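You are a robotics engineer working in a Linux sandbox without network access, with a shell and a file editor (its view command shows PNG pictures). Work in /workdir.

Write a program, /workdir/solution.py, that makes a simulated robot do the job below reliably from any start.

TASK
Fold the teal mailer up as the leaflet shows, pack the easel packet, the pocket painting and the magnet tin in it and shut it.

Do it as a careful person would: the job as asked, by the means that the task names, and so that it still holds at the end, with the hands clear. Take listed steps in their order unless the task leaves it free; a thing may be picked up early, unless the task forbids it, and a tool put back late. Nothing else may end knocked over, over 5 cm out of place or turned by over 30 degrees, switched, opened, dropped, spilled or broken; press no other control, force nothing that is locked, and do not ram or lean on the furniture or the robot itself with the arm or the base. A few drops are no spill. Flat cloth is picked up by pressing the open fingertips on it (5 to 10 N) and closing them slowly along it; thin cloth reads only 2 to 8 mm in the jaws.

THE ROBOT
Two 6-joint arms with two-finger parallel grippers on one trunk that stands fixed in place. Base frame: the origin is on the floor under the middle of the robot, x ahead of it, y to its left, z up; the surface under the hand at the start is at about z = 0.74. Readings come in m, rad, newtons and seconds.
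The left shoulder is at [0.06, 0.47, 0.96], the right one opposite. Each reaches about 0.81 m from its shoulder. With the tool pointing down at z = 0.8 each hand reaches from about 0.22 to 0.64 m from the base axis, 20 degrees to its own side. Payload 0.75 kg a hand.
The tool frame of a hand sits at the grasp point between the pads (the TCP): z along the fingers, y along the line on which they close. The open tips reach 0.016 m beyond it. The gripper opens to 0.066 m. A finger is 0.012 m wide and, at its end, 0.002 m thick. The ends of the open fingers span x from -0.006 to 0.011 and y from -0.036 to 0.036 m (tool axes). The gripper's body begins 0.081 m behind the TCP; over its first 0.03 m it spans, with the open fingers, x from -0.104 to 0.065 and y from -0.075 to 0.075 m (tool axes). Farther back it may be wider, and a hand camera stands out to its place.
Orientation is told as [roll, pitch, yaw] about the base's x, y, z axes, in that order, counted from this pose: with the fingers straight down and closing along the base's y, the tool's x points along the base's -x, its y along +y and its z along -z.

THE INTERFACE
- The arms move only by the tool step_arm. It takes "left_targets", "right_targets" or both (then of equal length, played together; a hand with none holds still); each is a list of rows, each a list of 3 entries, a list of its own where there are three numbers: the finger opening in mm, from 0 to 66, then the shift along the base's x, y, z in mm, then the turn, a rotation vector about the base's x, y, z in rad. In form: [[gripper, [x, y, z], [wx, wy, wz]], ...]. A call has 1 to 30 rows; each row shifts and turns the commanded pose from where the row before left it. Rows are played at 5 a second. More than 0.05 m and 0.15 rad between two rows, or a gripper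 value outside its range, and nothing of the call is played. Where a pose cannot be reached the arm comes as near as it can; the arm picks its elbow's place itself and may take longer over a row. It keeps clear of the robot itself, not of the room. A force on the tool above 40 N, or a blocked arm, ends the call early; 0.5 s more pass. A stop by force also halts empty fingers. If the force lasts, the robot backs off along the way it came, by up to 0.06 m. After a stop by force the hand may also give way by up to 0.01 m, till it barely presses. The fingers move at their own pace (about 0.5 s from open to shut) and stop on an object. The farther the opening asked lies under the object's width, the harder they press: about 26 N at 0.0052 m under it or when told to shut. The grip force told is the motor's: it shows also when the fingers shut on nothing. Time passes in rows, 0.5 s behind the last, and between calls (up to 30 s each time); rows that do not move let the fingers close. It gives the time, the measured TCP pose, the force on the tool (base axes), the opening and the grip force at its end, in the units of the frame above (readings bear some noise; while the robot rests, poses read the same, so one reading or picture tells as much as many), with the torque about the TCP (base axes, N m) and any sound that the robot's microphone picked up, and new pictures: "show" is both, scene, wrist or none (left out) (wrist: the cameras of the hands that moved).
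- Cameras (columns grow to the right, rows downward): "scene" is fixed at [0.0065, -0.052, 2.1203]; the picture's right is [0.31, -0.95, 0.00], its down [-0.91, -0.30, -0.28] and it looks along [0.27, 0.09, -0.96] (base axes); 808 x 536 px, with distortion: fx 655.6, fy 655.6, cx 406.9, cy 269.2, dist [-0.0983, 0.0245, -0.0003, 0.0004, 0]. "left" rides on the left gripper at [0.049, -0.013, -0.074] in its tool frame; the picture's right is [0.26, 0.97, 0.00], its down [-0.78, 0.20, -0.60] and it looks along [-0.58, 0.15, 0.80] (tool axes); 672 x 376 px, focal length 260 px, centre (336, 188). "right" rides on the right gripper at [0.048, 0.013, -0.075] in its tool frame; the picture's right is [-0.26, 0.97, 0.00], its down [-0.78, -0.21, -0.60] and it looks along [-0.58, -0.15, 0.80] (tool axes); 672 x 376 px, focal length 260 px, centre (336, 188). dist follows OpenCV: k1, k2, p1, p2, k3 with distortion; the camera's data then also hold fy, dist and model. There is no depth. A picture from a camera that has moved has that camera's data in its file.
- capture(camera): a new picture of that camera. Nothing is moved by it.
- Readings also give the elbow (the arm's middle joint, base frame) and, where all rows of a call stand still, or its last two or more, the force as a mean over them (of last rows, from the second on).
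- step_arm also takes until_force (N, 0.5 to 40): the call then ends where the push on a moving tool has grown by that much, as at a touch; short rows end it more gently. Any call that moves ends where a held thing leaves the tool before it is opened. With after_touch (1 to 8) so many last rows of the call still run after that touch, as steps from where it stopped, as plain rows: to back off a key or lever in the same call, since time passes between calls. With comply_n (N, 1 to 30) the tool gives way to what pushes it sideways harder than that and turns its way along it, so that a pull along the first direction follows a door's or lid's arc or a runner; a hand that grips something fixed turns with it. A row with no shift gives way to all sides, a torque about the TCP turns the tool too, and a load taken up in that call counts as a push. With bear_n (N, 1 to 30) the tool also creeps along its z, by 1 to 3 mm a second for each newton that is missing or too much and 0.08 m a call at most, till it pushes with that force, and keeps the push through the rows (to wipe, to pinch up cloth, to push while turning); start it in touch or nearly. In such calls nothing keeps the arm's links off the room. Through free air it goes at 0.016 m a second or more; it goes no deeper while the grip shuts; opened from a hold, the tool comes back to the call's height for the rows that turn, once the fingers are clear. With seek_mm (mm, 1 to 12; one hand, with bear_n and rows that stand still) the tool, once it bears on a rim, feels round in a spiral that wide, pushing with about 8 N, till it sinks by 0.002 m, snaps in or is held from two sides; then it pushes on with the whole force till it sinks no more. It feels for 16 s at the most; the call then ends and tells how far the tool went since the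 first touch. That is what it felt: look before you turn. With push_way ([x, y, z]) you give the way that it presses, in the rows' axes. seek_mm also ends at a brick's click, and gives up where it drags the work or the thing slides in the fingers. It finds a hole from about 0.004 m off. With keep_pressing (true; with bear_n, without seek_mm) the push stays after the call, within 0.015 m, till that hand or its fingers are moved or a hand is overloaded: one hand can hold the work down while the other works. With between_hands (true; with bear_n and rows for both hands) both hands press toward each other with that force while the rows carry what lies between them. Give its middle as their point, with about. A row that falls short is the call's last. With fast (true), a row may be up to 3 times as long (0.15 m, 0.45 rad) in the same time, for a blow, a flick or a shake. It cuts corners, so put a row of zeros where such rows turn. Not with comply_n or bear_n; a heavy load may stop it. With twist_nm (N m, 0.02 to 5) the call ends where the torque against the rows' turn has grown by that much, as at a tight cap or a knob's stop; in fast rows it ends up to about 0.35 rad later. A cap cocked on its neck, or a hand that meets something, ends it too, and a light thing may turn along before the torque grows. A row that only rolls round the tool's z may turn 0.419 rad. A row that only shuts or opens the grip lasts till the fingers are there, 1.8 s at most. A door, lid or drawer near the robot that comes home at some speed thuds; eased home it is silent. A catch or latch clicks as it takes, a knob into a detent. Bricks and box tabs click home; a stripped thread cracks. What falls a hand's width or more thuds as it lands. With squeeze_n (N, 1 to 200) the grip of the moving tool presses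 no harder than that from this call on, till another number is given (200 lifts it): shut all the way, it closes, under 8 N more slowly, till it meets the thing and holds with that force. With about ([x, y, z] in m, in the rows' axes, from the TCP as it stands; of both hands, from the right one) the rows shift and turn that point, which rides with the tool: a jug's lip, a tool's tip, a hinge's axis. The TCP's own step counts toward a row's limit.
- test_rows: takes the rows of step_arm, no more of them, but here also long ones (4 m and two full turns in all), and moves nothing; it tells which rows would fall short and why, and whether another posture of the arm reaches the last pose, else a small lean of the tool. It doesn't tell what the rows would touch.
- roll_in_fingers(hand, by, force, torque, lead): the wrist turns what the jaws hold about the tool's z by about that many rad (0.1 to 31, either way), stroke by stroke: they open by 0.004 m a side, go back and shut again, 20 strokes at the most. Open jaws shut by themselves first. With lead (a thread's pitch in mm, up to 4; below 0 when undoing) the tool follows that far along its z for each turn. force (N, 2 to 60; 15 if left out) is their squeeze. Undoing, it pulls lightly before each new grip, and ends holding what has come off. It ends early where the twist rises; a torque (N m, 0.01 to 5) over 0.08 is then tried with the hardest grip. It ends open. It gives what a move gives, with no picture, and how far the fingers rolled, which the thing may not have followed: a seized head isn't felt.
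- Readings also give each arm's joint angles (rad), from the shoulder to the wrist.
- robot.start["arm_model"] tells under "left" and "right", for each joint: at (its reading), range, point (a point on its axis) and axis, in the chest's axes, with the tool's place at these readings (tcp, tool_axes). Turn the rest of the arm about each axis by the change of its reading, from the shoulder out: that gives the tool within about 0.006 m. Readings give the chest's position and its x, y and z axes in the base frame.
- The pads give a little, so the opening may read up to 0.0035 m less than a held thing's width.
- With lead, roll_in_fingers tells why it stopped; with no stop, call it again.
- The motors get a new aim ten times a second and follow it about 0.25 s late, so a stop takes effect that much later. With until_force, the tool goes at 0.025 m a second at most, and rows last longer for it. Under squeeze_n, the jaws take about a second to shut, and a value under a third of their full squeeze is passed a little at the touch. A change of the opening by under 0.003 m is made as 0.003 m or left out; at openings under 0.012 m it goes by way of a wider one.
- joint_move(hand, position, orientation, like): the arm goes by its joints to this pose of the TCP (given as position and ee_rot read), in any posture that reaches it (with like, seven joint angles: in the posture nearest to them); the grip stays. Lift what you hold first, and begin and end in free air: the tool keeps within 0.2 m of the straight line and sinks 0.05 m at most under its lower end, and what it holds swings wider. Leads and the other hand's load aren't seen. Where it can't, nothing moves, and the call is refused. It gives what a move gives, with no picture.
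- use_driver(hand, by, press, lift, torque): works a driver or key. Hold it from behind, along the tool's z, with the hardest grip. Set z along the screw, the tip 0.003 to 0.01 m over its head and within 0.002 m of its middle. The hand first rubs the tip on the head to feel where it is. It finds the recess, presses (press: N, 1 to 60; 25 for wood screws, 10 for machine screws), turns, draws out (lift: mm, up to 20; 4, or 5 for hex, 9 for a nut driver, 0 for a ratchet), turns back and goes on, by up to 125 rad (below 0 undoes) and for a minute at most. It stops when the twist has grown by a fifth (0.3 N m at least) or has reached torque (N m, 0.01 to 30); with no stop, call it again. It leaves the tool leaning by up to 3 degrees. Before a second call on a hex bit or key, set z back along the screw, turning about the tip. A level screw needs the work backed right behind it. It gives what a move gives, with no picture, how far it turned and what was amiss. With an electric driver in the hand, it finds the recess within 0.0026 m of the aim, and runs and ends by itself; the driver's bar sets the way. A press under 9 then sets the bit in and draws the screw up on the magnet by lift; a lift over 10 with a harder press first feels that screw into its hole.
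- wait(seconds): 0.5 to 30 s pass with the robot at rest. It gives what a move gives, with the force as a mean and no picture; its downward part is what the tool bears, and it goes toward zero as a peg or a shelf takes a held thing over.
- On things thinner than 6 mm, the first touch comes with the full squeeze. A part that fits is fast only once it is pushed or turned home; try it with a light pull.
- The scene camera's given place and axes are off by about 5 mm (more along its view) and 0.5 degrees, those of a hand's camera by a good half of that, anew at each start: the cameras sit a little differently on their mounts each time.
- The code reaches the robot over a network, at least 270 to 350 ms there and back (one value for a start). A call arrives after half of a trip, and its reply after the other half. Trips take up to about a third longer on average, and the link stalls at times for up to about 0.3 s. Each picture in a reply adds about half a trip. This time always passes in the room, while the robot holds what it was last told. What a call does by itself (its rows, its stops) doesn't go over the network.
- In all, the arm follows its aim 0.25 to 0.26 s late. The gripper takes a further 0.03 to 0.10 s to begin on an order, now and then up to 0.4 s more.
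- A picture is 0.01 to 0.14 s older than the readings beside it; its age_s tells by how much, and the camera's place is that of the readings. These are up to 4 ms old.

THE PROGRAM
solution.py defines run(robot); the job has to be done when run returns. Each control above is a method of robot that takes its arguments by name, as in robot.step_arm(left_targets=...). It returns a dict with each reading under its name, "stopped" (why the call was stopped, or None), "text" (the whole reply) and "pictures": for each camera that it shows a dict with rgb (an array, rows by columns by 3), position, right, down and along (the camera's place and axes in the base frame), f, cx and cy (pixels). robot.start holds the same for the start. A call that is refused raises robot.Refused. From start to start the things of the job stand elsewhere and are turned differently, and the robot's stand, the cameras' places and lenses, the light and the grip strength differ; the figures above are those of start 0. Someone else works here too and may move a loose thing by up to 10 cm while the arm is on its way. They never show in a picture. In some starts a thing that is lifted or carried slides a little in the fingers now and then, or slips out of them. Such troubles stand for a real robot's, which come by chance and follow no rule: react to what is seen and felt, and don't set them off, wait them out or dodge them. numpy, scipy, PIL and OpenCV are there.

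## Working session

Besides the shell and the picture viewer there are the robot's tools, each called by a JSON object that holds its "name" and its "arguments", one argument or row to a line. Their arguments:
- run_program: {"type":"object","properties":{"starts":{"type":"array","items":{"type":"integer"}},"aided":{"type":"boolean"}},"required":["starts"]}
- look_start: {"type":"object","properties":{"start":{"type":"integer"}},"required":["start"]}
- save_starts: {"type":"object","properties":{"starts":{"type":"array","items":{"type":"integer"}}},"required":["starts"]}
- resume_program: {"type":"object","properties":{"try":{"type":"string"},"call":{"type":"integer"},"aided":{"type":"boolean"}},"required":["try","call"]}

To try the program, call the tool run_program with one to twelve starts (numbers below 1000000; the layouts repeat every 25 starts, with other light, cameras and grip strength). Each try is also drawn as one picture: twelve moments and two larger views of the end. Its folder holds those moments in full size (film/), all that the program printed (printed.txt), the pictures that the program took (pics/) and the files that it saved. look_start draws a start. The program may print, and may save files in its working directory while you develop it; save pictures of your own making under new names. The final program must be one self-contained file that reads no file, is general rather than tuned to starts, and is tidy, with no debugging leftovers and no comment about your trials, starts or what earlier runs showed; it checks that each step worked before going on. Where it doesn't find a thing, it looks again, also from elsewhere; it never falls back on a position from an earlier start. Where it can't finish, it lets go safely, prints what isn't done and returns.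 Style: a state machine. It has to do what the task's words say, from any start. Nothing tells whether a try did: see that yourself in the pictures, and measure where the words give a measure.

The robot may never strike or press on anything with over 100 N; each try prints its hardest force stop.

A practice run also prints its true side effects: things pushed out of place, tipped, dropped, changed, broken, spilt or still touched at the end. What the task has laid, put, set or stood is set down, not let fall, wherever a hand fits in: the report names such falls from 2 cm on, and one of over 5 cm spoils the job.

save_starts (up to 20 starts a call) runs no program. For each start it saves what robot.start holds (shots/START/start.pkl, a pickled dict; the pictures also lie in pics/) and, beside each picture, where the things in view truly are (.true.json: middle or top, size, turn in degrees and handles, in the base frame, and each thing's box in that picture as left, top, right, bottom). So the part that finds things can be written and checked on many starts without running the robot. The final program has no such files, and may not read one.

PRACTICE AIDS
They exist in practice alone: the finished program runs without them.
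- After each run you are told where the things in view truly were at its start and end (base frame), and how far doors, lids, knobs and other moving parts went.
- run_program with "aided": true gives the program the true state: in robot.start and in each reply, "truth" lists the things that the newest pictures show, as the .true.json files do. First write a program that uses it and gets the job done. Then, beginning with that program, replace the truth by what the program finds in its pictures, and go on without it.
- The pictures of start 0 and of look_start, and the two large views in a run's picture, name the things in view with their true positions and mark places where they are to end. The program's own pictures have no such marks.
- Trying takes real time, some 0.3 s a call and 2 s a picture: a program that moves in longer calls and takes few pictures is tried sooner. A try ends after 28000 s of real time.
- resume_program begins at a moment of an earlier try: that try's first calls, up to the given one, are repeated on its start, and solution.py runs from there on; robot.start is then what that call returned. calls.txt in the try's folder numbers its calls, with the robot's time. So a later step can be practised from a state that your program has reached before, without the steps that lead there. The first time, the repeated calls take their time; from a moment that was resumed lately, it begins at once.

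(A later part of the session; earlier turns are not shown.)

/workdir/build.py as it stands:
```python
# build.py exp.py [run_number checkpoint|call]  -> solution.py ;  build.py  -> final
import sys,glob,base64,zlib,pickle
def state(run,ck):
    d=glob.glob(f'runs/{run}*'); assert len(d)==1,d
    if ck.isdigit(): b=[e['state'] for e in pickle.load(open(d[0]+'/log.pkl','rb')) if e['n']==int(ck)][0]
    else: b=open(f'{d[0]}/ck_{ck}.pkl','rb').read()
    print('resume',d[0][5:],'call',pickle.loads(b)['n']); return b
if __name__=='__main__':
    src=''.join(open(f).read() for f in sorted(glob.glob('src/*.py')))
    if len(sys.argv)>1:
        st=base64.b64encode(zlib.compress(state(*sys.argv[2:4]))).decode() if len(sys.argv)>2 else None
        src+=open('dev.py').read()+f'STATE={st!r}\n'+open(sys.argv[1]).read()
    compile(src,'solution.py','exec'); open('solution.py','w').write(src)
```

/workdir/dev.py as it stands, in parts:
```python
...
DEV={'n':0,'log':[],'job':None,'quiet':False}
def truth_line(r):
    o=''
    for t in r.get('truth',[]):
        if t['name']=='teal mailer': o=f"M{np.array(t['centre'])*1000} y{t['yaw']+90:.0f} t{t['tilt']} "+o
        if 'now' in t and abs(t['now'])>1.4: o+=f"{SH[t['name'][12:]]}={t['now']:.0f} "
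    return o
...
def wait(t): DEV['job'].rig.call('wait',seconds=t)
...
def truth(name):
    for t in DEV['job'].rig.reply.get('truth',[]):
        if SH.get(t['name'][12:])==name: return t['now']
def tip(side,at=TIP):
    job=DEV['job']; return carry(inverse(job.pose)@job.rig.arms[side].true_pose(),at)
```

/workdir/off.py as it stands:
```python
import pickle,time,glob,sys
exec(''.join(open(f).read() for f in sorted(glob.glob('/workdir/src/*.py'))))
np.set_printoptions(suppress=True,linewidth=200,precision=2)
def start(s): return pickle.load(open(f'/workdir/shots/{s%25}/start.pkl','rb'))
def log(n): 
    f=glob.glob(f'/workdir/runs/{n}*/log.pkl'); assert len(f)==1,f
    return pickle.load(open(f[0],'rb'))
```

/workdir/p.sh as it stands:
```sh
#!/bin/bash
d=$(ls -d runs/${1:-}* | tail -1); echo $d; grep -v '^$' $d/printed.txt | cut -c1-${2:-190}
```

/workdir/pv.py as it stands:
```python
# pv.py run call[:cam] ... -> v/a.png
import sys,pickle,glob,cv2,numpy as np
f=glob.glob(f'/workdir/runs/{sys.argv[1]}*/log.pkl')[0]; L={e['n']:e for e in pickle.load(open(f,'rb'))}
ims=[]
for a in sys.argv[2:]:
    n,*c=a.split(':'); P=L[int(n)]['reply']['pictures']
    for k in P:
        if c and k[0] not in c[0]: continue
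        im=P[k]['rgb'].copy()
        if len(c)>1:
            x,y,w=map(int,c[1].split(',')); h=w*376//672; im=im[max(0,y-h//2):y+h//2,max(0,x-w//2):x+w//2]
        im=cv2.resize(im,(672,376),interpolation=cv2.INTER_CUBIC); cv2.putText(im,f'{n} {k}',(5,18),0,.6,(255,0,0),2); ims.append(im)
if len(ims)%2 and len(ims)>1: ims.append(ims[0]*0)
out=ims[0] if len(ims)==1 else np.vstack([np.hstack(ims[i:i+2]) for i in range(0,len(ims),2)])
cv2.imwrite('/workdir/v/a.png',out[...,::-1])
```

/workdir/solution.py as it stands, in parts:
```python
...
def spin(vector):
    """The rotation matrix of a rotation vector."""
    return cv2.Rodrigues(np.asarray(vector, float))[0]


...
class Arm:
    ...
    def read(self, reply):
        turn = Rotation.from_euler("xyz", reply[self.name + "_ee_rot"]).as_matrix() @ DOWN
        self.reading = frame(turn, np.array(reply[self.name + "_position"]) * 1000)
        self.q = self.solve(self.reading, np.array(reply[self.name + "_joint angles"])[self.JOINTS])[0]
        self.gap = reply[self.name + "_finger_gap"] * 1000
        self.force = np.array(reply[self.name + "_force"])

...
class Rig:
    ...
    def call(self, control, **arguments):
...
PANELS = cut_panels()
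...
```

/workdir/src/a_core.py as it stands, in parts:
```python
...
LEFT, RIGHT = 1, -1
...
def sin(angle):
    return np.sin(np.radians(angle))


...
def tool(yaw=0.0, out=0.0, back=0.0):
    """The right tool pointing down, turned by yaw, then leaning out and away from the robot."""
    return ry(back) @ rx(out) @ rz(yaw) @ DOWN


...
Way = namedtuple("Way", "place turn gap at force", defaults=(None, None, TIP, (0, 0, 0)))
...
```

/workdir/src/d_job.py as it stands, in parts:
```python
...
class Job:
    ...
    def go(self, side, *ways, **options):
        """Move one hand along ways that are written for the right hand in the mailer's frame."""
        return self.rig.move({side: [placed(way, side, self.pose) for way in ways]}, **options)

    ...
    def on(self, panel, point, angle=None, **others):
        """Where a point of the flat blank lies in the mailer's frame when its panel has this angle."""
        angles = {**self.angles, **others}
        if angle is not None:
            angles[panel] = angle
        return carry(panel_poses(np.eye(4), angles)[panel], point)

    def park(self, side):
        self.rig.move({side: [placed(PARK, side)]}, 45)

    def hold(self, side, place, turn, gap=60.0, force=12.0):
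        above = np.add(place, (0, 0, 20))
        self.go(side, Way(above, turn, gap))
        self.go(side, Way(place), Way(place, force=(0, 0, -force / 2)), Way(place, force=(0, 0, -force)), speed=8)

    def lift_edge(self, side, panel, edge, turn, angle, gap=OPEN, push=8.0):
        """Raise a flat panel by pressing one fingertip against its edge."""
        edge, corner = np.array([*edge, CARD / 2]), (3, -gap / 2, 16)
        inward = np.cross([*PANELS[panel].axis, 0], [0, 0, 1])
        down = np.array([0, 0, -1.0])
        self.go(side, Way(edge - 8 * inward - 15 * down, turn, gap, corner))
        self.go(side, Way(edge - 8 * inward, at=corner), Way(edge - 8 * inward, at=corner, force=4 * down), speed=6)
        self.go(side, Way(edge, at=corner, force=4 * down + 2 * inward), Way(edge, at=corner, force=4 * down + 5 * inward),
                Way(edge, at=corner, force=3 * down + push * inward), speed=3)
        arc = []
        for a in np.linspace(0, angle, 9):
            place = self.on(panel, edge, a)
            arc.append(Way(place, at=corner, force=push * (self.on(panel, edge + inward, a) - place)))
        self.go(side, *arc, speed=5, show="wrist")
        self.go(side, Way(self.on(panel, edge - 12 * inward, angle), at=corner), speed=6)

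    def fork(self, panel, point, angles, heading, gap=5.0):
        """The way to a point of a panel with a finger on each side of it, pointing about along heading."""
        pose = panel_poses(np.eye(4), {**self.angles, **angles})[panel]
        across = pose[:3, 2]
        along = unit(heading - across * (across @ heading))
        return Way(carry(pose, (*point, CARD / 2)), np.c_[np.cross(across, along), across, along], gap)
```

{"name": "resume_program", "arguments": {
  "try": "010_start22",
  "call": 16,
  "aided": true
}}

```text
start 22: the program ran to its end; ended at 166 s after 63 calls; force stops 0; side effects: order box back is still touched; picture: runs/014_start22/film.png
truly, at the start (base frame, m): teal mailer middle [0.333, -0.018, 0.75], turned -90.0 degrees; easel packet middle [0.39, -0.38, 0.757], turned 93.0 degrees; teal mailer inside top [0.337, -0.018, 0.752], turned -90.0 degrees; pocket painting middle [0.419, 0.272, 0.757], turned -141.0 degrees; magnet tin middle [0.556, 0.252, 0.757], turned -159.0 degrees; teal mailer right wall top middle [0.334, -0.179, 0.75], turned to -0.0 degrees (shut 90.0, open 0.0); teal mailer right outer wall middle [0.334, -0.141, 0.75], turned to 0.0 degrees (shut 90.0, open 0.0); teal mailer right inner wall middle [0.335, -0.216, 0.75], turned to -0.0 degrees (shut 90.0, open 0.0); teal mailer right back ear middle [0.421, -0.126, 0.75], turned to 0.0 degrees (shut 90.0, open 0.0); teal mailer right front ear middle [0.247, -0.128, 0.75], turned to -0.0 degrees (shut 90.0, open 0.0); teal mailer right lid wing middle [0.509, -0.119, 0.75], turned to 0.0 degrees (shut 90.0, open 0.0); teal mailer back wall middle [0.422, -0.017, 0.75], turned to -0.0 degrees (shut 90.0, open 0.0); packing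 board middle [0.413, -0.017, 0.744], turned -90.0 degrees; teal mailer left inner wall middle [0.331, 0.18, 0.75], turned to -0.0 degrees (shut 90.0, open 0.0); teal mailer left wall top middle [0.332, 0.143, 0.75], turned to -0.0 degrees (shut 90.0, open 0.0); teal mailer left outer wall middle [0.332, 0.105, 0.75], turned to 0.0 degrees (shut 90.0, open 0.0)
truly, at the end (base frame, m): teal mailer middle [0.334, -0.019, 0.75], turned -90.0 degrees; easel packet middle [0.391, -0.38, 0.757], turned 93.0 degrees; teal mailer inside top [0.338, -0.019, 0.752], turned -90.0 degrees; pocket painting middle [0.419, 0.272, 0.757], turned -141.0 degrees; magnet tin middle [0.556, 0.252, 0.757], turned -159.0 degrees; teal mailer right back ear middle [0.421, -0.127, 0.755], turned to 11.3 degrees (shut 90.0, open 0.0); teal mailer back wall middle [0.423, -0.019, 0.75], turned to -0.0 degrees (shut 90.0, open 0.0); packing board middle [0.413, -0.018, 0.744], turned -90.0 degrees; teal mailer left back ear middle [0.421, 0.09, 0.751], turned to 0.0 degrees (shut 90.0, open 0.0); teal mailer right wall top middle [0.334, -0.18, 0.75], turned to -0.0 degrees (shut 90.0, open 0.0); teal mailer right outer wall middle [0.334, -0.142, 0.75], turned to -0.0 degrees (shut 90.0, open 0.0); teal mailer lid middle [0.51, -0.019, 0.75], turned to 0.0 degrees (shut 90.0, open 0.0); teal mailer right inner wall middle [0.335, -0.217, 0.75], turned to -0.0 degrees (shut 90.0, open 0.0); teal mailer left lid wing middle [0.509, 0.084, 0.751], turned to 0.0 degrees (shut 90.0, open 0.0); teal mailer right lid wing middle [0.509, -0.121, 0.75], turned to 0.0 degrees (shut 90.0, open 0.0); teal mailer left outer wall middle [0.334, 0.104, 0.75], turned to 0.0 degrees (shut 90.0, open 0.0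)
truly, parts that move: teal mailer right wall top turns from 90 (shut) to 0 (open) degrees: -0 at the start, -0 to -0 on the way, -0 at the end; teal mailer right outer wall turns from 90 (shut) to 0 (open) degrees: 0 at the start, 0 to 0 on the way, -0 at the end; teal mailer right inner wall turns from 90 (shut) to 0 (open) degrees: -0 at the start, -0 to -0 on the way, -0 at the end; teal mailer right back ear turns from 90 (shut) to 0 (open) degrees: 0 at the start, 0 to 29 on the way, 11.3 at the end; teal mailer right front ear turns from 90 (shut) to 0 (open) degrees: -0 at the start, -0 to -0 on the way, -0 at the end; teal mailer right lid wing turns from 90 (shut) to 0 (open) degrees: 0 at the start, 0 to 0 on the way, 0 at the end; teal mailer back wall turns from 90 (shut) to 0 (open) degrees: -0 at the start, -0 to -0 on the way, -0 at the end; teal mailer left inner wall turns from 90 (shut) to 0 (open) degrees: -0 at the start, -0 to -0 on the way, -0 at the end
5.8    1.7] g60.5 [  85.7 -134.6   14. ] g60.4 M[334. -19. 750.] y0 t0 RBe=16 
(30, 30, 2.5, 2) [  88.8 -136.3    2. ] g30.0 [  88.2 -133.3   14.3] g30.2 M[334. -19. 750.] y0 t0 RBe=18 
(30, 30, 6, 10) [  86.4 -133.     2.1] g30.2 [  81.9 -124.    15.7] g30.2 M[334. -19. 750.] y0 t0 RBe=29 
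(52, 60, 5, 2) [  84.  -128.5    2.3] g59.6 [  75.7 -125.5   12.6] g60.1 M[334. -19. 750.] y0 t0 RBe=21 
(30, 0, 5, 2) [  88.7 -135.8    1.3] g0.0 [  88.5 -130.9   16.3] g0.0 M[334. -19. 750.] y0 t0 RBe=28
```

```bash
cd /workdir && ./p.sh
```

```text
runs/014_start22
17 t49 l[87.7 47.  20.5] e[-0.3  2.  -2.4] F[-4.  4.  2.] g50.0 | M[333. -18. 750.] y0 t0  
18 t51 l[90.7 44.1  5.8] e[ 2.7 -0.9  2.9] F[-3.  6. 20.] g50.2 | M[333. -19. 750.] y0 t0  
(45, 60, 8, 1) [  90.2 -135.8    2.5] g60.3 [  85.6 -134.6   13.1] g60.7 M[334. -19. 750.] y0 t0 RBe=10 
(45, 60, 8, 5) [  89.1 -135.6    2.5] g60.4 [  86.3 -134.2   14.7] g60.5 M[333. -19. 750.] y0 t0 RBe=12 
(45, 60, 8, 2) [  89.2 -135.6    2.5] g60.3 [  83.2 -134.8   11. ] g60.8 M[334. -19. 751.] y0 t0 RBe=8 
(45, 66, 8, 5) [  89.6 -135.6    2.5] g66.0 [  87.1 -134.2   15. ] g66.0 M[334. -19. 750.] y0 t0 RBe=13 
(45, 60, 4, 1) [  89.3 -135.9    2.4] g60.0 [  76.7 -125.2   14.5] g60.0 M[334. -19. 750.] y0 t0 
(45, 60, 4, 5) [  88.3 -136.3    2.5] g60.0 [  77.3 -126.2   16.1] g60.0 M[334. -19. 750.] y0 t0 
(30, 60, 8, 1) [  87.5 -135.7    2.4] g60.8 [  87.6 -134.1   14.2] g61.1 M[334. -19. 750.] y0 t0 RBe=15 
(30, 60, 8, 5) [  86.9 -135.6    2.3] g61.1 [  87.1 -134.2   14.2] g60.9 M[334. -19. 750.] y0 t0 RBe=14 
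(30, 60, 4, 5) [  87.1 -136.4    2. ] g60.2 [  87.3 -134.6   14.2] g60.6 M[334. -19. 750.] y0 t0 RBe=14 
(20, 60, 8, 5) [  86.6 -135.5    1.7] g61.1 [  86.4 -134.1   13.9] g61.2 M[334. -19. 750.] y0 t0 RBe=15 
(20, 60, 4, 5) [  85.8 -135.8    1.7] g60.5 [  85.7 -134.6   14. ] g60.4 M[334. -19. 750.] y0 t0 RBe=16 
(30, 30, 2.5, 2) [  88.8 -136.3    2. ] g30.0 [  88.2 -133.3   14.3] g30.2 M[334. -19. 750.] y0 t0 RBe=18 
(30, 30, 6, 10) [  86.4 -133.     2.1] g30.2 [  81.9 -124.    15.7] g30.2 M[334. -19. 750.] y0 t0 RBe=29 
(52, 60, 5, 2) [  84.  -128.5    2.3] g59.6 [  75.7 -125.5   12.6] g60.1 M[334. -19. 750.] y0 t0 RBe=21 
(30, 0, 5, 2) [  88.7 -135.8    1.3] g0.0 [  88.5 -130.9   16.3] g0.0 M[334. -19. 750.] y0 t0 RBe=28 
```

```bash
cd /workdir && cat > e.py <<'E'
def experiment(job):
    ear='right back ear'; DEV['quiet']=True
    job.go(RIGHT,Way((85,-150,25)))
    job.go(LEFT,Way((88,-45,40))); job.park(LEFT)
    R=tool(0,30); at=(3,2,16); p=(85,-122,0)
    job.go(RIGHT,Way((85,-145,3),tool(0,40),20,(3,-10,16)),Way((85,-128,3),at=(3,-10,16)),Way((85,-122,20),at=(3,-10,16)),Way((85,-110,35),at=(3,-10,16)),speed=6)
    print(truth_line(job.rig.reply))
    job.go(RIGHT,Way((85,-145,35),at=(3,-10,16)),Way((85,-145,6),R,0),Way(job.on(ear,p,15),at=at),speed=10)
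    print(truth_line(job.rig.reply)); lo=15
    for a,t in ((70,0),(90,0),(90,0),(90,10),(110,0),(130,0),(150,0),(150,10),(170,0)):
        T=lambda b: tool(0,np.interp(b,[60,150],[30,5]))
        job.go(RIGHT,*[Way(job.on(ear,p,b),T(b),at=at) for b in np.linspace(lo,a,8)],speed=10)
        s=truth_line(job.rig.reply)
        if t: wait(t)
        lo=.5*a-15
        job.go(RIGHT,*[Way(job.on(ear,p,b),T(b),at=at) for b in np.linspace(a,lo,8)],speed=10)
        print(a,t,s,'->',truth('RBe'))
    wait(20); print(truth('RBe'))
E
python build.py e.py 014 79
```

```text
resume 014_start22 call 79
```

{"name": "resume_program", "arguments": {
  "try": "014_start22",
  "call": 79,
  "aided": true
}}

```text
start 22: the program ran to its end; ended at 265 s after 26 calls; force stops 0; side effects: none; picture: runs/015_start22/film.png
truly, at the start (base frame, m): teal mailer middle [0.333, -0.018, 0.75], turned -90.0 degrees; easel packet middle [0.39, -0.38, 0.757], turned 93.0 degrees; teal mailer inside top [0.337, -0.018, 0.752], turned -90.0 degrees; pocket painting middle [0.419, 0.272, 0.757], turned -141.0 degrees; magnet tin middle [0.556, 0.252, 0.757], turned -159.0 degrees; teal mailer right wall top middle [0.334, -0.179, 0.75], turned to -0.0 degrees (shut 90.0, open 0.0); teal mailer right outer wall middle [0.334, -0.141, 0.75], turned to 0.0 degrees (shut 90.0, open 0.0); teal mailer right inner wall middle [0.335, -0.216, 0.75], turned to -0.0 degrees (shut 90.0, open 0.0); teal mailer right back ear middle [0.421, -0.126, 0.75], turned to 0.0 degrees (shut 90.0, open 0.0); teal mailer right front ear middle [0.247, -0.128, 0.75], turned to -0.0 degrees (shut 90.0, open 0.0); teal mailer right lid wing middle [0.509, -0.119, 0.75], turned to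 0.0 degrees (shut 90.0, open 0.0); teal mailer back wall middle [0.422, -0.017, 0.75], turned to -0.0 degrees (shut 90.0, open 0.0); packing board middle [0.413, -0.017, 0.744], turned -90.0 degrees; teal mailer left inner wall middle [0.331, 0.18, 0.75], turned to -0.0 degrees (shut 90.0, open 0.0); teal mailer left wall top middle [0.332, 0.143, 0.75], turned to -0.0 degrees (shut 90.0, open 0.0); teal mailer left outer wall middle [0.332, 0.105, 0.75], turned to 0.0 degrees (shut 90.0, open 0.0)
truly, at the end (base frame, m): teal mailer middle [0.333, -0.005, 0.751], turned -89.0 degrees; easel packet middle [0.391, -0.379, 0.757], turned 93.0 degrees; pocket painting middle [0.419, 0.272, 0.757], turned -141.0 degrees; magnet tin middle [0.556, 0.252, 0.757], turned -159.0 degrees; teal mailer right back ear middle [0.422, -0.112, 0.754], turned to 7.9 degrees (shut 90.0, open 0.0); teal mailer right outer wall middle [0.335, -0.128, 0.751], turned to 0.0 degrees (shut 90.0, open 0.0); teal mailer right lid wing middle [0.51, -0.105, 0.751], turned to 0.0 degrees (shut 90.0, open 0.0); teal mailer right wall top middle [0.336, -0.166, 0.751], turned to -0.0 degrees (shut 90.0, open 0.0); packing board middle [0.414, -0.017, 0.744], turned -89.0 degrees; teal mailer right inner wall middle [0.337, -0.203, 0.751], turned to -0.0 degrees (shut 90.0, open 0.0); teal mailer back wall middle [0.422, -0.004, 0.751], turned to 0.0 degrees (shut 90.0, open 0.0); teal mailer lid middle [0.509, -0.002, 0.75], turned to 0.0 degrees (shut 90.0, open 0.0); teal mailer right front ear middle [0.248, -0.116, 0.751], turned to -0.0 degrees (shut 90.0, open 0.0); teal mailer tuck flap middle [0.592, -0.001, 0.751], turned to 0.0 degrees (shut 90.0, open 0.0); teal mailer front wall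 middle [0.245, -0.007, 0.751], turned to -0.0 degrees (shut 90.0, open 0.0); teal mailer left back ear middle [0.418, 0.105, 0.751], turned to 0.0 degrees (shut 90.0, open 0.0)
truly, parts that move: teal mailer right wall top turns from 90 (shut) to 0 (open) degrees: -0 at the start, -0 to -0 on the way, -0 at the end; teal mailer right outer wall turns from 90 (shut) to 0 (open) degrees: 0 at the start, 0 to 0 on the way, 0 at the end; teal mailer right inner wall turns from 90 (shut) to 0 (open) degrees: -0 at the start, -0 to -0 on the way, -0 at the end; teal mailer right back ear turns from 90 (shut) to 0 (open) degrees: 0 at the start, 0 to 29 on the way, 7.9 at the end; teal mailer right front ear turns from 90 (shut) to 0 (open) degrees: -0 at the start, -0 to -0 on the way, -0 at the end; teal mailer right lid wing turns from 90 (shut) to 0 (open) degrees: 0 at the start, 0 to 0 on the way, 0 at the end; teal mailer back wall turns from 90 (shut) to 0 (open) degrees: -0 at the start, -0 to -0 on the way, 0 at the end; teal mailer left inner wall turns from 90 (shut) to 0 (open) degrees: -0 at the start, -0 to -0 on the way, -0 at the end
M[333.  -5. 751.] y1 t0 RBe=12 
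M[333.  -5. 751.] y1 t0 RBe=12 
70 0 M[333.  -5. 751.] y1 t0 RBe=12  -> 7.9
90 0 M[333.  -5. 751.] y1 t0 RBe=8  -> 7.9
90 0 M[333.  -5. 751.] y1 t0 RBe=8  -> 7.9
90 10 M[333.  -5. 751.] y1 t0 RBe=8  -> 7.9
110 0 M[333.  -5. 751.] y1 t0 RBe=8  -> 7.9
130 0 M[333.  -5. 751.] y1 t0 RBe=8  -> 7.9
150 0 M[333.  -5. 751.] y1 t0 RBe=8  -> 7.9
150 10 M[333.  -5. 751.] y1 t0 RBe=8  -> 7.9
170 0 M[333.  -5. 751.] y1 t0 RBe=8  -> 7.9
7.9
```

```bash
cd /workdir && ./p.sh
```

```text
runs/015_start22
M[333.  -5. 751.] y1 t0 RBe=12 
M[333.  -5. 751.] y1 t0 RBe=12 
70 0 M[333.  -5. 751.] y1 t0 RBe=12  -> 7.9
90 0 M[333.  -5. 751.] y1 t0 RBe=8  -> 7.9
90 0 M[333.  -5. 751.] y1 t0 RBe=8  -> 7.9
90 10 M[333.  -5. 751.] y1 t0 RBe=8  -> 7.9
110 0 M[333.  -5. 751.] y1 t0 RBe=8  -> 7.9
130 0 M[333.  -5. 751.] y1 t0 RBe=8  -> 7.9
150 0 M[333.  -5. 751.] y1 t0 RBe=8  -> 7.9
150 10 M[333.  -5. 751.] y1 t0 RBe=8  -> 7.9
170 0 M[333.  -5. 751.] y1 t0 RBe=8  -> 7.9
7.9
```

```bash
cd /workdir
python - <<'E'
s=open('/workdir/src/d_job.py').read()
a=s.index("    def lift_edge"); b=s.index("    def fork")
s=s[:a]+'''    def lift_edge(self, side, panel, edge, turn, angle, gap=30.0, push=4.5):
        """Raise a flat panel by pressing one fingertip against its edge."""
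        edge, corner = np.array([*edge, 1.0]), (3, -gap / 2, 16)
        axis = np.array([*PANELS[panel].axis, 0])
        inward, down = np.cross(axis, [0, 0, 1]), np.array([0, 0, -1.0])
        self.go(side, Way(edge - 8 * inward - 15 * down, turn, gap, corner))
        self.go(side, Way(edge - 8 * inward, at=corner), Way(edge - 8 * inward, at=corner, force=3 * down), speed=6)
        self.go(side, Way(edge, at=corner, force=3 * down + 2 * inward),
                Way(edge, at=corner, force=3 * down + push * inward), speed=3)
        arc = []
        for a in np.linspace(0, angle, 9):
            place = self.on(panel, edge, a)
            arc.append(Way(place, spin(-axis * np.radians(a / 3)) @ turn, at=corner,
                           force=push * (self.on(panel, edge + inward, a) - place)))
        self.go(side, *arc, speed=6, show="wrist")
        self.go(side, Way(self.on(panel, edge - 12 * inward, angle), at=corner), speed=6)

'''+s[b:]
open('/workdir/src/d_job.py','w').write(s)
E
cat > e.py <<'E'
def experiment(job):
    ear='right back ear'
    job.go(RIGHT,Way((85,-160,70),tool(0,22)))
    job.lift_edge(RIGHT,ear,(85,-135.2),tool(0,22),75)
    R=tool(0,35); at=(3,2,16); p=(85,-122,0); DEV['quiet']=True
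    job.go(RIGHT,Way((85,-145,45),R,0),Way((85,-145,10)),Way(job.on(ear,p,15),at=at),speed=10)
    print(truth_line(job.rig.reply)); lo=15
    for a,t in ((70,0),(90,0),(90,0),(90,10),(110,0),(130,0),(150,0),(150,10),(170,0)):
        T=lambda b: tool(0,np.interp(b,[60,150],[35,15]))
        if a==110: job.go(LEFT,Way((88,-45,3)),Way((88,-45,40))); job.park(LEFT)
        job.go(RIGHT,*[Way(job.on(ear,p,b),T(b),at=at) for b in np.linspace(lo,a,8)],speed=10)
        s=truth_line(job.rig.reply)
        if t: wait(t)
        lo=.5*a-20
        job.go(RIGHT,Way(job.on(ear,(85,-150,0),a-20),at=at),Way(job.on(ear,(85,-150,0),lo),T(lo),at=at),speed=15)
        print(a,t,s,'->',truth('RBe'))
    wait(20); print(truth('RBe'))
E
python build.py e.py 014 18
```

```text
resume 014_start22 call 18
```

{"name": "resume_program", "arguments": {
  "try": "014_start22",
  "call": 18,
  "aided": true
}}

```text
start 22: the program ran to its end; ended at 163 s after 30 calls; force stops 0; side effects: none; picture: runs/016_start22/film.png
truly, at the start (base frame, m): teal mailer middle [0.333, -0.018, 0.75], turned -90.0 degrees; easel packet middle [0.39, -0.38, 0.757], turned 93.0 degrees; teal mailer inside top [0.337, -0.018, 0.752], turned -90.0 degrees; pocket painting middle [0.419, 0.272, 0.757], turned -141.0 degrees; magnet tin middle [0.556, 0.252, 0.757], turned -159.0 degrees; teal mailer right wall top middle [0.334, -0.179, 0.75], turned to -0.0 degrees (shut 90.0, open 0.0); teal mailer right outer wall middle [0.334, -0.141, 0.75], turned to 0.0 degrees (shut 90.0, open 0.0); teal mailer right inner wall middle [0.335, -0.216, 0.75], turned to -0.0 degrees (shut 90.0, open 0.0); teal mailer right back ear middle [0.421, -0.126, 0.75], turned to 0.0 degrees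 (shut 90.0, open 0.0); teal mailer right front ear middle [0.247, -0.128, 0.75], turned to -0.0 degrees (shut 90.0, open 0.0); teal mailer right lid wing middle [0.509, -0.119, 0.75], turned to 0.0 degrees (shut 90.0, open 0.0); teal mailer back wall middle [0.422, -0.017, 0.75], turned to -0.0 degrees (shut 90.0, open 0.0); packing board middle [0.413, -0.017, 0.744], turned -90.0 degrees; teal mailer left inner wall middle [0.331, 0.18, 0.75], turned to -0.0 degrees (shut 90.0, open 0.0); teal mailer left wall top middle [0.332, 0.143, 0.75], turned to -0.0 degrees (shut 90.0, open 0.0); teal mailer left outer wall middle [0.332, 0.105, 0.75], turned to 0.0 degrees (shut 90.0, open 0.0)
truly, at the end (base frame, m): teal mailer middle [0.334, -0.019, 0.75], turned -90.0 degrees; easel packet middle [0.39, -0.38, 0.757], turned 93.0 degrees; pocket painting middle [0.419, 0.271, 0.757], turned -141.0 degrees; magnet tin middle [0.556, 0.252, 0.757], turned -159.0 degrees; teal mailer right back ear middle [0.422, -0.128, 0.751], turned to 0.1 degrees (shut 90.0, open 0.0); teal mailer right outer wall middle [0.335, -0.142, 0.75], turned to 0.0 degrees (shut 90.0, open 0.0); teal mailer right lid wing middle [0.51, -0.121, 0.751], turned to 0.0 degrees (shut 90.0, open 0.0); teal mailer right wall top middle [0.335, -0.18, 0.75], turned to -0.0 degrees (shut 90.0, open 0.0); teal mailer right inner wall middle [0.335, -0.218, 0.75], turned to -0.0 degrees (shut 90.0, open 0.0); teal mailer back wall middle [0.422, -0.019, 0.75], turned to 0.0 degrees (shut 90.0, open 0.0); packing board middle [0.413, -0.018, 0.744], turned -90.0 degrees; teal mailer lid middle [0.509, -0.018, 0.751], turned to 0.0 degrees (shut 90.0, open 0.0); teal mailer right front ear middle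 [0.247, -0.129, 0.75], turned to 0.0 degrees (shut 90.0, open 0.0); teal mailer tuck flap middle [0.592, -0.018, 0.751], turned to -0.0 degrees (shut 90.0, open 0.0); teal mailer front wall middle [0.246, -0.02, 0.75], turned to -0.0 degrees (shut 90.0, open 0.0); teal mailer left back ear middle [0.42, 0.09, 0.751], turned to 0.0 degrees (shut 90.0, open 0.0)
truly, parts that move: teal mailer right wall top turns from 90 (shut) to 0 (open) degrees: -0 at the start, -0 to -0 on the way, -0 at the end; teal mailer right outer wall turns from 90 (shut) to 0 (open) degrees: 0 at the start, 0 to 0 on the way, 0 at the end; teal mailer right inner wall turns from 90 (shut) to 0 (open) degrees: -0 at the start, -0 to -0 on the way, -0 at the end; teal mailer right back ear turns from 90 (shut) to 0 (open) degrees: 0 at the start, 0 to 0.1 on the way, 0.1 at the end; teal mailer right front ear turns from 90 (shut) to 0 (open) degrees: -0 at the start, -0 to -0 on the way, 0 at the end; teal mailer right lid wing turns from 90 (shut) to 0 (open) degrees: 0 at the start, 0 to 0 on the way, 0 at the end; teal mailer back wall turns from 90 (shut) to 0 (open) degrees: -0 at the start, -0 to -0 on the way, 0 at the end; teal mailer left inner wall turns from 90 (shut) to 0 (open) degrees: -0 at the start, -0 to -0 on the way, -0 at the end
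 g30.0 | M[334. -19. 750.] y0 t0  
24 t64 r[ 83.3 -91.3  70.2] e[-1.7 -0.  -2.2] F[ 3.  3. -3.] g30.0 | M[334. -19. 750.] y0 t0  
M[334. -19. 750.] y0 t0 
70 0 M[334. -19. 750.] y0 t0  -> 0.1
90 0 M[334. -19. 750.] y0 t0  -> 0.1
90 0 M[334. -19. 750.] y0 t0  -> 0.1
90 10 M[334. -19. 750.] y0 t0  -> 0.1
110 0 M[334. -19. 750.] y0 t0  -> 0.1
130 0 M[334. -19. 750.] y0 t0  -> 0.1
150 0 M[334. -19. 750.] y0 t0  -> 0.1
150 10 M[334. -19. 750.] y0 t0  -> 0.1
170 0 M[334. -19. 750.] y0 t0  -> 0.1
0.1
```

```bash
cd /workdir && ./p.sh | head -9
```

```text
runs/016_start22
19 t54 r[  86.7 -160.8   69.7] e[ 1.7 -0.8 -0.3] F[-4. -3.  1.] g66.0 | M[334. -19. 750.] y0 t0  
20 t55 r[  85.7 -130.    21. ] e[ 0.7 -0.7 -0.6] F[-3. -2.  2.] g30.0 | M[334. -19. 750.] y0 t0  
21 t57 r[  87.4 -128.2    7.5] e[2.4 1.1 0.8] F[-2. -1.  7.] g29.7 | M[334. -19. 750.] y0 t0  
22 t59 r[  87.6 -121.9    7.5] e[ 2.6 -0.6  0.9] F[-3. -8.  5.] g30.7 | M[334. -19. 750.] y0 t0  
23 t63 r[ 78.5 -88.7  51.9] e[-6.5 -0.5 -8.9] F[-0.  0.  2.] g30.0 | M[334. -19. 750.] y0 t0  
24 t64 r[ 83.3 -91.3  70.2] e[-1.7 -0.  -2.2] F[ 3.  3. -3.] g30.0 | M[334. -19. 750.] y0 t0  
M[334. -19. 750.] y0 t0 
70 0 M[334. -19. 750.] y0 t0  -> 0.1
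```

```bash
cd /workdir && python - <<'E'
s=open('/workdir/src/d_job.py').read()
s=s.replace('''Way(place, spin(-axis * np.radians(a / 3)) @ turn, at=corner,
                           force=''','Way(place, at=corner, force=').replace("push=4.5","push=6.0").replace('self.go(side, *arc, speed=6, show="wrist")','self.go(side, *arc[:3], speed=3)\n        self.go(side, *arc[3:], speed=4, show="wrist")')
open('/workdir/src/d_job.py','w').write(s)
s=open('/workdir/e.py').read()
s=s.replace("tool(0,22)","tool(0,27)").replace("    R=tool(0,35)","    assert truth('RBe')>20\n    R=tool(0,35)")
open('/workdir/e.py','w').write(s)
E
python build.py e.py 014 18
```

```text
resume 014_start22 call 18
```

{"name": "resume_program", "arguments": {
  "try": "014_start22",
  "call": 18,
  "aided": true
}}

```text
start 22: the program ran to its end; ended at 67 s after 7 calls; force stops 0; side effects: order box back is still touched; picture: runs/017_start22/film.png
truly, at the start (base frame, m): teal mailer middle [0.333, -0.018, 0.75], turned -90.0 degrees; easel packet middle [0.39, -0.38, 0.757], turned 93.0 degrees; teal mailer inside top [0.337, -0.018, 0.752], turned -90.0 degrees; pocket painting middle [0.419, 0.272, 0.757], turned -141.0 degrees; magnet tin middle [0.556, 0.252, 0.757], turned -159.0 degrees; teal mailer right wall top middle [0.334, -0.179, 0.75], turned to -0.0 degrees (shut 90.0, open 0.0); teal mailer right outer wall middle [0.334, -0.141, 0.75], turned to 0.0 degrees (shut 90.0, open 0.0); teal mailer right inner wall middle [0.335, -0.216, 0.75], turned to -0.0 degrees (shut 90.0, open 0.0); teal mailer right back ear middle [0.421, -0.126, 0.75], turned to 0.0 degrees (shut 90.0, open 0.0); teal mailer right front ear middle [0.247, -0.128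, 0.75], turned to -0.0 degrees (shut 90.0, open 0.0); teal mailer right lid wing middle [0.509, -0.119, 0.75], turned to 0.0 degrees (shut 90.0, open 0.0); teal mailer back wall middle [0.422, -0.017, 0.75], turned to -0.0 degrees (shut 90.0, open 0.0); packing board middle [0.413, -0.017, 0.744], turned -90.0 degrees; teal mailer left inner wall middle [0.331, 0.18, 0.75], turned to -0.0 degrees (shut 90.0, open 0.0); teal mailer left wall top middle [0.332, 0.143, 0.75], turned to -0.0 degrees (shut 90.0, open 0.0); teal mailer left outer wall middle [0.332, 0.105, 0.75], turned to 0.0 degrees (shut 90.0, open 0.0)
truly, at the end (base frame, m): teal mailer middle [0.334, -0.019, 0.75], turned -90.0 degrees; easel packet middle [0.39, -0.38, 0.757], turned 93.0 degrees; teal mailer inside top [0.338, -0.019, 0.752], turned -90.0 degrees; pocket painting middle [0.419, 0.272, 0.757], turned -141.0 degrees; magnet tin middle [0.556, 0.252, 0.757], turned -159.0 degrees; teal mailer back wall middle [0.422, -0.018, 0.75], turned to -0.0 degrees (shut 90.0, open 0.0); packing board middle [0.413, -0.018, 0.744], turned -90.0 degrees; teal mailer left back ear middle [0.42, 0.09, 0.75], turned to 0.0 degrees (shut 90.0, open 0.0); teal mailer right back ear middle [0.421, -0.127, 0.752], turned to 2.6 degrees (shut 90.0, open 0.0); teal mailer lid middle [0.509, -0.018, 0.75], turned to 0.0 degrees (shut 90.0, open 0.0); teal mailer left lid wing middle [0.508, 0.085, 0.75], turned to 0.0 degrees (shut 90.0, open 0.0); teal mailer left outer wall middle [0.333, 0.104, 0.75], turned to 0.0 degrees (shut 90.0, open 0.0); teal mailer right outer wall middle [0.335, -0.142, 0.75], turned to -0.0 degrees (shut 90.0, open 0.0); teal mailer right lid wing middle [0.509, -0.12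, 0.75], turned to 0.0 degrees (shut 90.0, open 0.0); teal mailer right wall top middle [0.335, -0.18, 0.75], turned to -0.0 degrees (shut 90.0, open 0.0); teal mailer left wall top middle [0.332, 0.142, 0.75], turned to -0.0 degrees (shut 90.0, open 0.0)
truly, parts that move: teal mailer right wall top turns from 90 (shut) to 0 (open) degrees: -0 at the start, -0 to -0 on the way, -0 at the end; teal mailer right outer wall turns from 90 (shut) to 0 (open) degrees: 0 at the start, 0 to 0 on the way, -0 at the end; teal mailer right inner wall turns from 90 (shut) to 0 (open) degrees: -0 at the start, -0 to -0 on the way, -0 at the end; teal mailer right back ear turns from 90 (shut) to 0 (open) degrees: 0 at the start, 0 to 17.9 on the way, 2.6 at the end; teal mailer right front ear turns from 90 (shut) to 0 (open) degrees: -0 at the start, -0 to -0 on the way, -0 at the end; teal mailer right lid wing turns from 90 (shut) to 0 (open) degrees: 0 at the start, 0 to 0 on the way, 0 at the end; teal mailer back wall turns from 90 (shut) to 0 (open) degrees: -0 at the start, -0 to -0 on the way, -0 at the end; teal mailer left inner wall turns from 90 (shut) to 0 (open) degrees: -0 at the start, -0 to -0 on the way, -0 at the end
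 F[ 2. -5. -2.] g30.7 | M[334. -19. 750.] y0 t0 RBe=18  
24 t65 r[ 80.7 -85.2  48.9] e[-4.2 -0.1 -7.8] F[-4. -3.  1.] g30.0 | M[334. -19. 750.] y0 t0 RBe=3  
25 t66 r[ 83.1 -89.7  65.7] e[-1.9 -1.5 -2.6] F[ 4.  3. -3.] g30.0 | M[334. -19. 750.] y0 t0 RBe=3  
Traceback (most recent call last):
  File "solution.py", line 610, in run
    try: experiment(job)
         ~~~~~~~~~~^^^^^
  File "solution.py", line 624, in experiment
    assert truth('RBe')>20
           ^^^^^^^^^^^^^^^
AssertionError
```

```bash
cd /workdir && ./p.sh | head -9
```

```text
runs/017_start22
19 t54 r[  87.2 -160.7   70. ] e[ 2.2 -0.7 -0. ] F[-4. -2.  1.] g66.0 | M[334. -19. 750.] y0 t0  
20 t55 r[  86.  -130.4   22.2] e[ 1.  -0.6 -0.6] F[-2. -2.  2.] g30.0 | M[334. -19. 750.] y0 t0  
21 t57 r[  87.3 -129.1    8.6] e[2.3 0.8 0.8] F[-4. -4.  9.] g29.9 | M[334. -19. 750.] y0 t0  
22 t58 r[  88.5 -122.4    9. ] e[ 3.5 -0.6  1.2] F[-3. -9.  6.] g30.5 | M[334. -19. 750.] y0 t0  
23 t61 r[  88.9 -120.1   24.5] e[ 3.9 -0.8  0.5] F[ 2. -5. -2.] g30.7 | M[334. -19. 750.] y0 t0 RBe=18  
24 t65 r[ 80.7 -85.2  48.9] e[-4.2 -0.1 -7.8] F[-4. -3.  1.] g30.0 | M[334. -19. 750.] y0 t0 RBe=3  
25 t66 r[ 83.1 -89.7  65.7] e[-1.9 -1.5 -2.6] F[ 4.  3. -3.] g30.0 | M[334. -19. 750.] y0 t0 RBe=3  
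Traceback (most recent call last):
```

```bash
cd /workdir && cat > e.py <<'E'
def lift(job,ear,edge,out,stops,push,speed,gap=30):
    side=RIGHT; edge=np.array([*edge,1.]); c=(3,-gap/2,16); y=np.array([0,1.,0]); z=np.array([0,0,1.]); DEV['quiet']=True
    job.go(side,Way(edge-25*y+60*z,tool(0,out),gap,c),Way(edge-8*y+15*z,at=c))
    job.go(side,Way(edge-8*y,at=c),Way(edge-8*y,at=c,force=-3*z),speed=6)
    job.go(side,Way(edge,at=c,force=2*y-3*z),Way(edge,at=c,force=push*y-3*z),speed=3); DEV['quiet']=False
    a0=0
    for a1 in stops:
        job.go(side,*[Way(job.on(ear,edge,a),at=c,force=push*(job.on(ear,edge+y,a)-job.on(ear,edge,a))) for a in np.arange(a0,a1+1,5)[1:]],speed=speed); a0=a1
    job.go(side,Way(job.on(ear,edge-14*y,a1),at=c),speed=6)
def experiment(job):
    ear='right back ear'
    lift(job,ear,(85,-135.2),30,(10,20,30,40,50,60,70),6,5)
    R=tool(0,35); at=(3,2,16); p=(85,-122,0); DEV['quiet']=True
    if truth('RBe')>25:
      job.go(RIGHT,Way((85,-145,45),R,0),Way((85,-145,10)),Way(job.on(ear,p,15),at=at),speed=10)
      print(truth_line(job.rig.reply)); lo=15
      for a,t in ((70,0),(90,0),(90,0),(90,10),(110,0),(130,0),(150,0),(150,10),(170,0)):
        T=lambda b: tool(0,np.interp(b,[60,150],[35,15]))
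        if a==110: job.go(LEFT,Way((88,-45,3)),Way((88,-45,40))); job.park(LEFT)
        job.go(RIGHT,*[Way(job.on(ear,p,b),T(b),at=at) for b in np.linspace(lo,a,8)],speed=10)
        s=truth_line(job.rig.reply)
        if t: wait(t)
        lo=.5*a-20
        job.go(RIGHT,Way(job.on(ear,(85,-150,0),a-20),at=at),Way(job.on(ear,(85,-150,0),lo),T(lo),at=at),speed=15)
        print(a,t,s,'->',truth('RBe'))
    job.go(RIGHT,Way((85,-200,100)))
    job.go(LEFT,Way((88,-45,40)))
    job.hold(LEFT,(-80,-45,2.9),tool(90,30),gap=50,force=14)
    lift(job,'right front ear',(-80,-135.2),30,(35,50),6,3)
E
python build.py e.py 014 18
```

```text
resume 014_start22 call 18
```

{"name": "resume_program", "arguments": {
  "try": "014_start22",
  "call": 18,
  "aided": true
}}

```text
start 22: the program ran to its end; ended at 75 s after 16 calls; force stops 0; side effects: none; picture: runs/018_start22/film.png
truly, at the start (base frame, m): teal mailer middle [0.333, -0.018, 0.75], turned -90.0 degrees; easel packet middle [0.39, -0.38, 0.757], turned 93.0 degrees; teal mailer inside top [0.337, -0.018, 0.752], turned -90.0 degrees; pocket painting middle [0.419, 0.272, 0.757], turned -141.0 degrees; magnet tin middle [0.556, 0.252, 0.757], turned -159.0 degrees; teal mailer right wall top middle [0.334, -0.179, 0.75], turned to -0.0 degrees (shut 90.0, open 0.0); teal mailer right outer wall middle [0.334, -0.141, 0.75], turned to 0.0 degrees (shut 90.0, open 0.0); teal mailer right inner wall middle [0.335, -0.216, 0.75], turned to -0.0 degrees (shut 90.0, open 0.0); teal mailer right back ear middle [0.421, -0.126, 0.75], turned to 0.0 degrees (shut 90.0, open 0.0); teal mailer right front ear middle [0.247, -0.128, 0.75], turned to -0.0 degrees (shut 90.0, open 0.0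); teal mailer right lid wing middle [0.509, -0.119, 0.75], turned to 0.0 degrees (shut 90.0, open 0.0); teal mailer back wall middle [0.422, -0.017, 0.75], turned to -0.0 degrees (shut 90.0, open 0.0); packing board middle [0.413, -0.017, 0.744], turned -90.0 degrees; teal mailer left inner wall middle [0.331, 0.18, 0.75], turned to -0.0 degrees (shut 90.0, open 0.0); teal mailer left wall top middle [0.332, 0.143, 0.75], turned to -0.0 degrees (shut 90.0, open 0.0); teal mailer left outer wall middle [0.332, 0.105, 0.75], turned to 0.0 degrees (shut 90.0, open 0.0)
truly, at the end (base frame, m): teal mailer middle [0.332, -0.018, 0.75], turned -89.0 degrees; easel packet middle [0.39, -0.38, 0.757], turned 93.0 degrees; teal mailer inside top [0.336, -0.018, 0.752], turned -89.0 degrees; pocket painting middle [0.419, 0.272, 0.757], turned -141.0 degrees; magnet tin middle [0.556, 0.252, 0.757], turned -159.0 degrees; teal mailer front wall middle [0.244, -0.019, 0.75], turned to -0.0 degrees (shut 90.0, open 0.0); teal mailer left front ear middle [0.244, 0.09, 0.75], turned to 0.0 degrees (shut 90.0, open 0.0); teal mailer left outer wall middle [0.331, 0.105, 0.75], turned to 0.0 degrees (shut 90.0, open 0.0); teal mailer left wall top middle [0.331, 0.143, 0.751], turned to -0.0 degrees (shut 90.0, open 0.0); teal mailer right inner wall middle [0.334, -0.216, 0.751], turned to 0.0 degrees (shut 90.0, open 0.0); teal mailer right wall top middle [0.334, -0.179, 0.75], turned to -0.0 degrees (shut 90.0, open 0.0); teal mailer right back ear middle [0.421, -0.126, 0.751], turned to 0.0 degrees (shut 90.0, open 0.0); teal mailer right front ear middle [0.246, -0.127, 0.75], turned to 0.0 degrees (shut 90.0, open 0.0); teal mailer right outer wall middle [0.334, -0.141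, 0.75], turned to 0.0 degrees (shut 90.0, open 0.0); teal mailer left inner wall middle [0.33, 0.18, 0.751], turned to -0.0 degrees (shut 90.0, open 0.0); packing board middle [0.413, -0.018, 0.744], turned -90.0 degrees
truly, parts that move: teal mailer right wall top turns from 90 (shut) to 0 (open) degrees: -0 at the start, -0 to -0 on the way, -0 at the end; teal mailer right outer wall turns from 90 (shut) to 0 (open) degrees: 0 at the start, 0 to 0 on the way, 0 at the end; teal mailer right inner wall turns from 90 (shut) to 0 (open) degrees: -0 at the start, -0 to -0 on the way, 0 at the end; teal mailer right back ear turns from 90 (shut) to 0 (open) degrees: 0 at the start, 0 to 7.7 on the way, 0 at the end; teal mailer right front ear turns from 90 (shut) to 0 (open) degrees: -0 at the start, -0 to -0 on the way, 0 at the end; teal mailer right lid wing turns from 90 (shut) to 0 (open) degrees: 0 at the start, 0 to 0 on the way, 0 at the end; teal mailer back wall turns from 90 (shut) to 0 (open) degrees: -0 at the start, -0 to -0 on the way, -0 at the end; teal mailer left inner wall turns from 90 (shut) to 0 (open) degrees: -0 at the start, -0 to -0 on the way, -0 at the end
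~~~~^^^^^^^^^^^^^^^^^^^^^^^^^^^^^^^^^^^^^^^^^^^^^^^^^^^^^^^^^^^^^^^^^^^^^^^^^^^^^^^^^^^^^^^^^^^^^^^^^^^
  File "solution.py", line 508, in go
    return self.rig.move({side: [placed(way, side, self.pose) for way in ways]}, **options)
           ~~~~~~~~~~~~~^^^^^^^^^^^^^^^^^^^^^^^^^^^^^^^^^^^^^^^^^^^^^^^^^^^^^^^^^^^^^^^^^^^
  File "solution.py", line 259, in move
    raise Trouble(f"a move ended early: {reply['stopped'] or 'out of reach'}")
<run_path>.Trouble: a move ended early: out of reach
```

```bash
cd /workdir && ./p.sh
```

```text
runs/018_start22
22 t59 r[  89.3 -122.1   16.8] e[ 4.3 -0.5 -0.4] F[ 3. -7. -3.] g31.1 | M[334. -19. 750.] y0 t0 RBe=8  
23 t60 r[  75.1 -105.3   26.4] e[-9.9 14.1  0.7] F[ 1.  1. -3.] g30.0 | M[334. -19. 750.] y0 t0  
24 t61 r[  77.  -103.9   33.8] e[-8.  11.8  0.1] F[ 1. -0. -4.] g30.0 | M[334. -19. 750.] y0 t0  
25 t62 r[  78.  -101.6   39.8] e[-7.   9.1 -1.1] F[-0. -1. -3.] g30.0 | M[334. -19. 750.] y0 t0  
26 t64 r[ 77.9 -97.8  44.7] e[-7.1  6.9 -2.4] F[ 0.  0. -3.] g30.0 | M[334. -19. 750.] y0 t0  
27 t65 r[ 79.3 -93.5  48.5] e[-5.7  4.  -3.7] F[ 0. -1. -4.] g30.0 | M[334. -19. 750.] y0 t0  
28 t66 r[ 79.3 -88.3  49.4] e[-5.7  1.3 -6.6] F[-3. -3.  1.] g30.0 | M[334. -19. 750.] y0 t0  
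29 t68 r[ 83.7 -95.3  66.7] e[-1.3 -0.9 -2.4] F[ 3.  3. -3.] g30.0 | M[334. -19. 750.] y0 t0  
ion.py", line 610, in run
    try: experiment(job)
         ~~~~~~~~~~^^^^^
  File "solution.py", line 647, in experiment
    job.hold(LEFT,(-80,-45,2.9),tool(90,30),gap=50,force=14)
    ~~~~~~~~^^^^^^^^^^^^^^^^^^^^^^^^^^^^^^^^^^^^^^^^^^^^^^^^
  File "solution.py", line 545, in hold
    self.go(side, Way(place), Way(place, force=(0, 0, -force / 2)), Way(place, force=(0, 0, -force)), speed=8)
    ~~~~~~~^^^^^^^^^^^^^^^^^^^^^^^^^^^^^^^^^^^^^^^^^^^^^^^^^^^^^^^^^^^^^^^^^^^^^^^^^^^^^^^^^^^^^^^^^^^^^^^^^^^
  File "solution.py", line 508, in go
    return self.rig.move({side: [placed(way, side, self.pose) for way in ways]}, **options)
           ~~~~~~~~~~~~~^^^^^^^^^^^^^^^^^^^^^^^^^^^^^^^^^^^^^^^^^^^^^^^^^^^^^^^^^^^^^^^^^^^
  File "solution.py", line 259, in move
    raise Trouble(f"a move ended early: {reply['stopped'] or 'out of reach'}")
<run_path>.Trouble: a move ended early: out of reach
```

```bash
cd /workdir && python - <<'E'
from off import *
print(log('018')[-2]['reply']['text'][-330:])
E
cat > e.py <<'E'
def experiment(job):
    ear='right back ear'; DEV['quiet']=True
    job.go(RIGHT,Way((85,-160,70),tool(0,30)))
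    for out,gap,push,x in ((45,30,6,80),(45,30,11,80),(30,30,6,80),(30,30,6,70),(30,30,6,92),(30,30,11,80),(30,66,6,80),(30,0,6,80),(15,30,3.5,80),(15,30,6,80),(15,30,11,80),(5,30,6,80),(5,30,11,80),(-3,30,6,80)):
        R=tool(0,out); c=(3,-gap/2,16); e=np.array([x,-135.2,1.0]); y=np.array([0,1.,0]); z=np.array([0,0,1.])
        job.go(RIGHT,Way(e-8*y+10*z,R,gap,c),Way(e-8*y,at=c),Way(e-8*y,at=c,force=-3*z),speed=6)
        r0=truth('RBe'); z0=tip(RIGHT,c)[2]
        job.go(RIGHT,Way(e,at=c,force=2*y-3*z),Way(e,at=c,force=(push+2)/2*y-3*z),Way(e,at=c,force=push*y-3*z),speed=3)
        s=f'{out,gap,push,x} rest {r0} z0 {z0:.1f} {tip(RIGHT,c)}'
        for a in (4,8,12,None):
            if a: job.go(RIGHT,Way(job.on(ear,e,a),at=c,force=push*(job.on(ear,e+y,a)-job.on(ear,e,a))),speed=4)
            else: wait(2)
            g=job.rig.arms[RIGHT].gap; p=tip(RIGHT,(3,-g/2,16)); t=truth('RBe'); s+=f' | {t} d{p[2]-1.45-50.2*sin(t):.1f} x{p[0]:.0f} g{g-gap:.1f}'
            if p[1]>-128: s+=' OFF'; break
        print(s)
        job.go(RIGHT,Way(job.on(ear,e-10*y,12),at=c),speed=6)
E
python build.py e.py 014 18
```

```text
01, -0.09]
right_finger_gap: 0.03
right_gripper_force: 0.0
right_joint angles: [0.377, 0.34, 0.0, 1.908, 0.703, 0.822, -0.07]
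right_elbow: [0.2049, -0.4121, 1.2231]
left joints allow a turn about the tool's z of: [0.0, -2.443]
chest position: [-0.0001, 0.0001, 0.96]
chest axes: [[1.0, 0.0, 0.0], [0.0, 1.0, 0.0], [0.0, 0.0, 1.0]]
resume 014_start22 call 18
```

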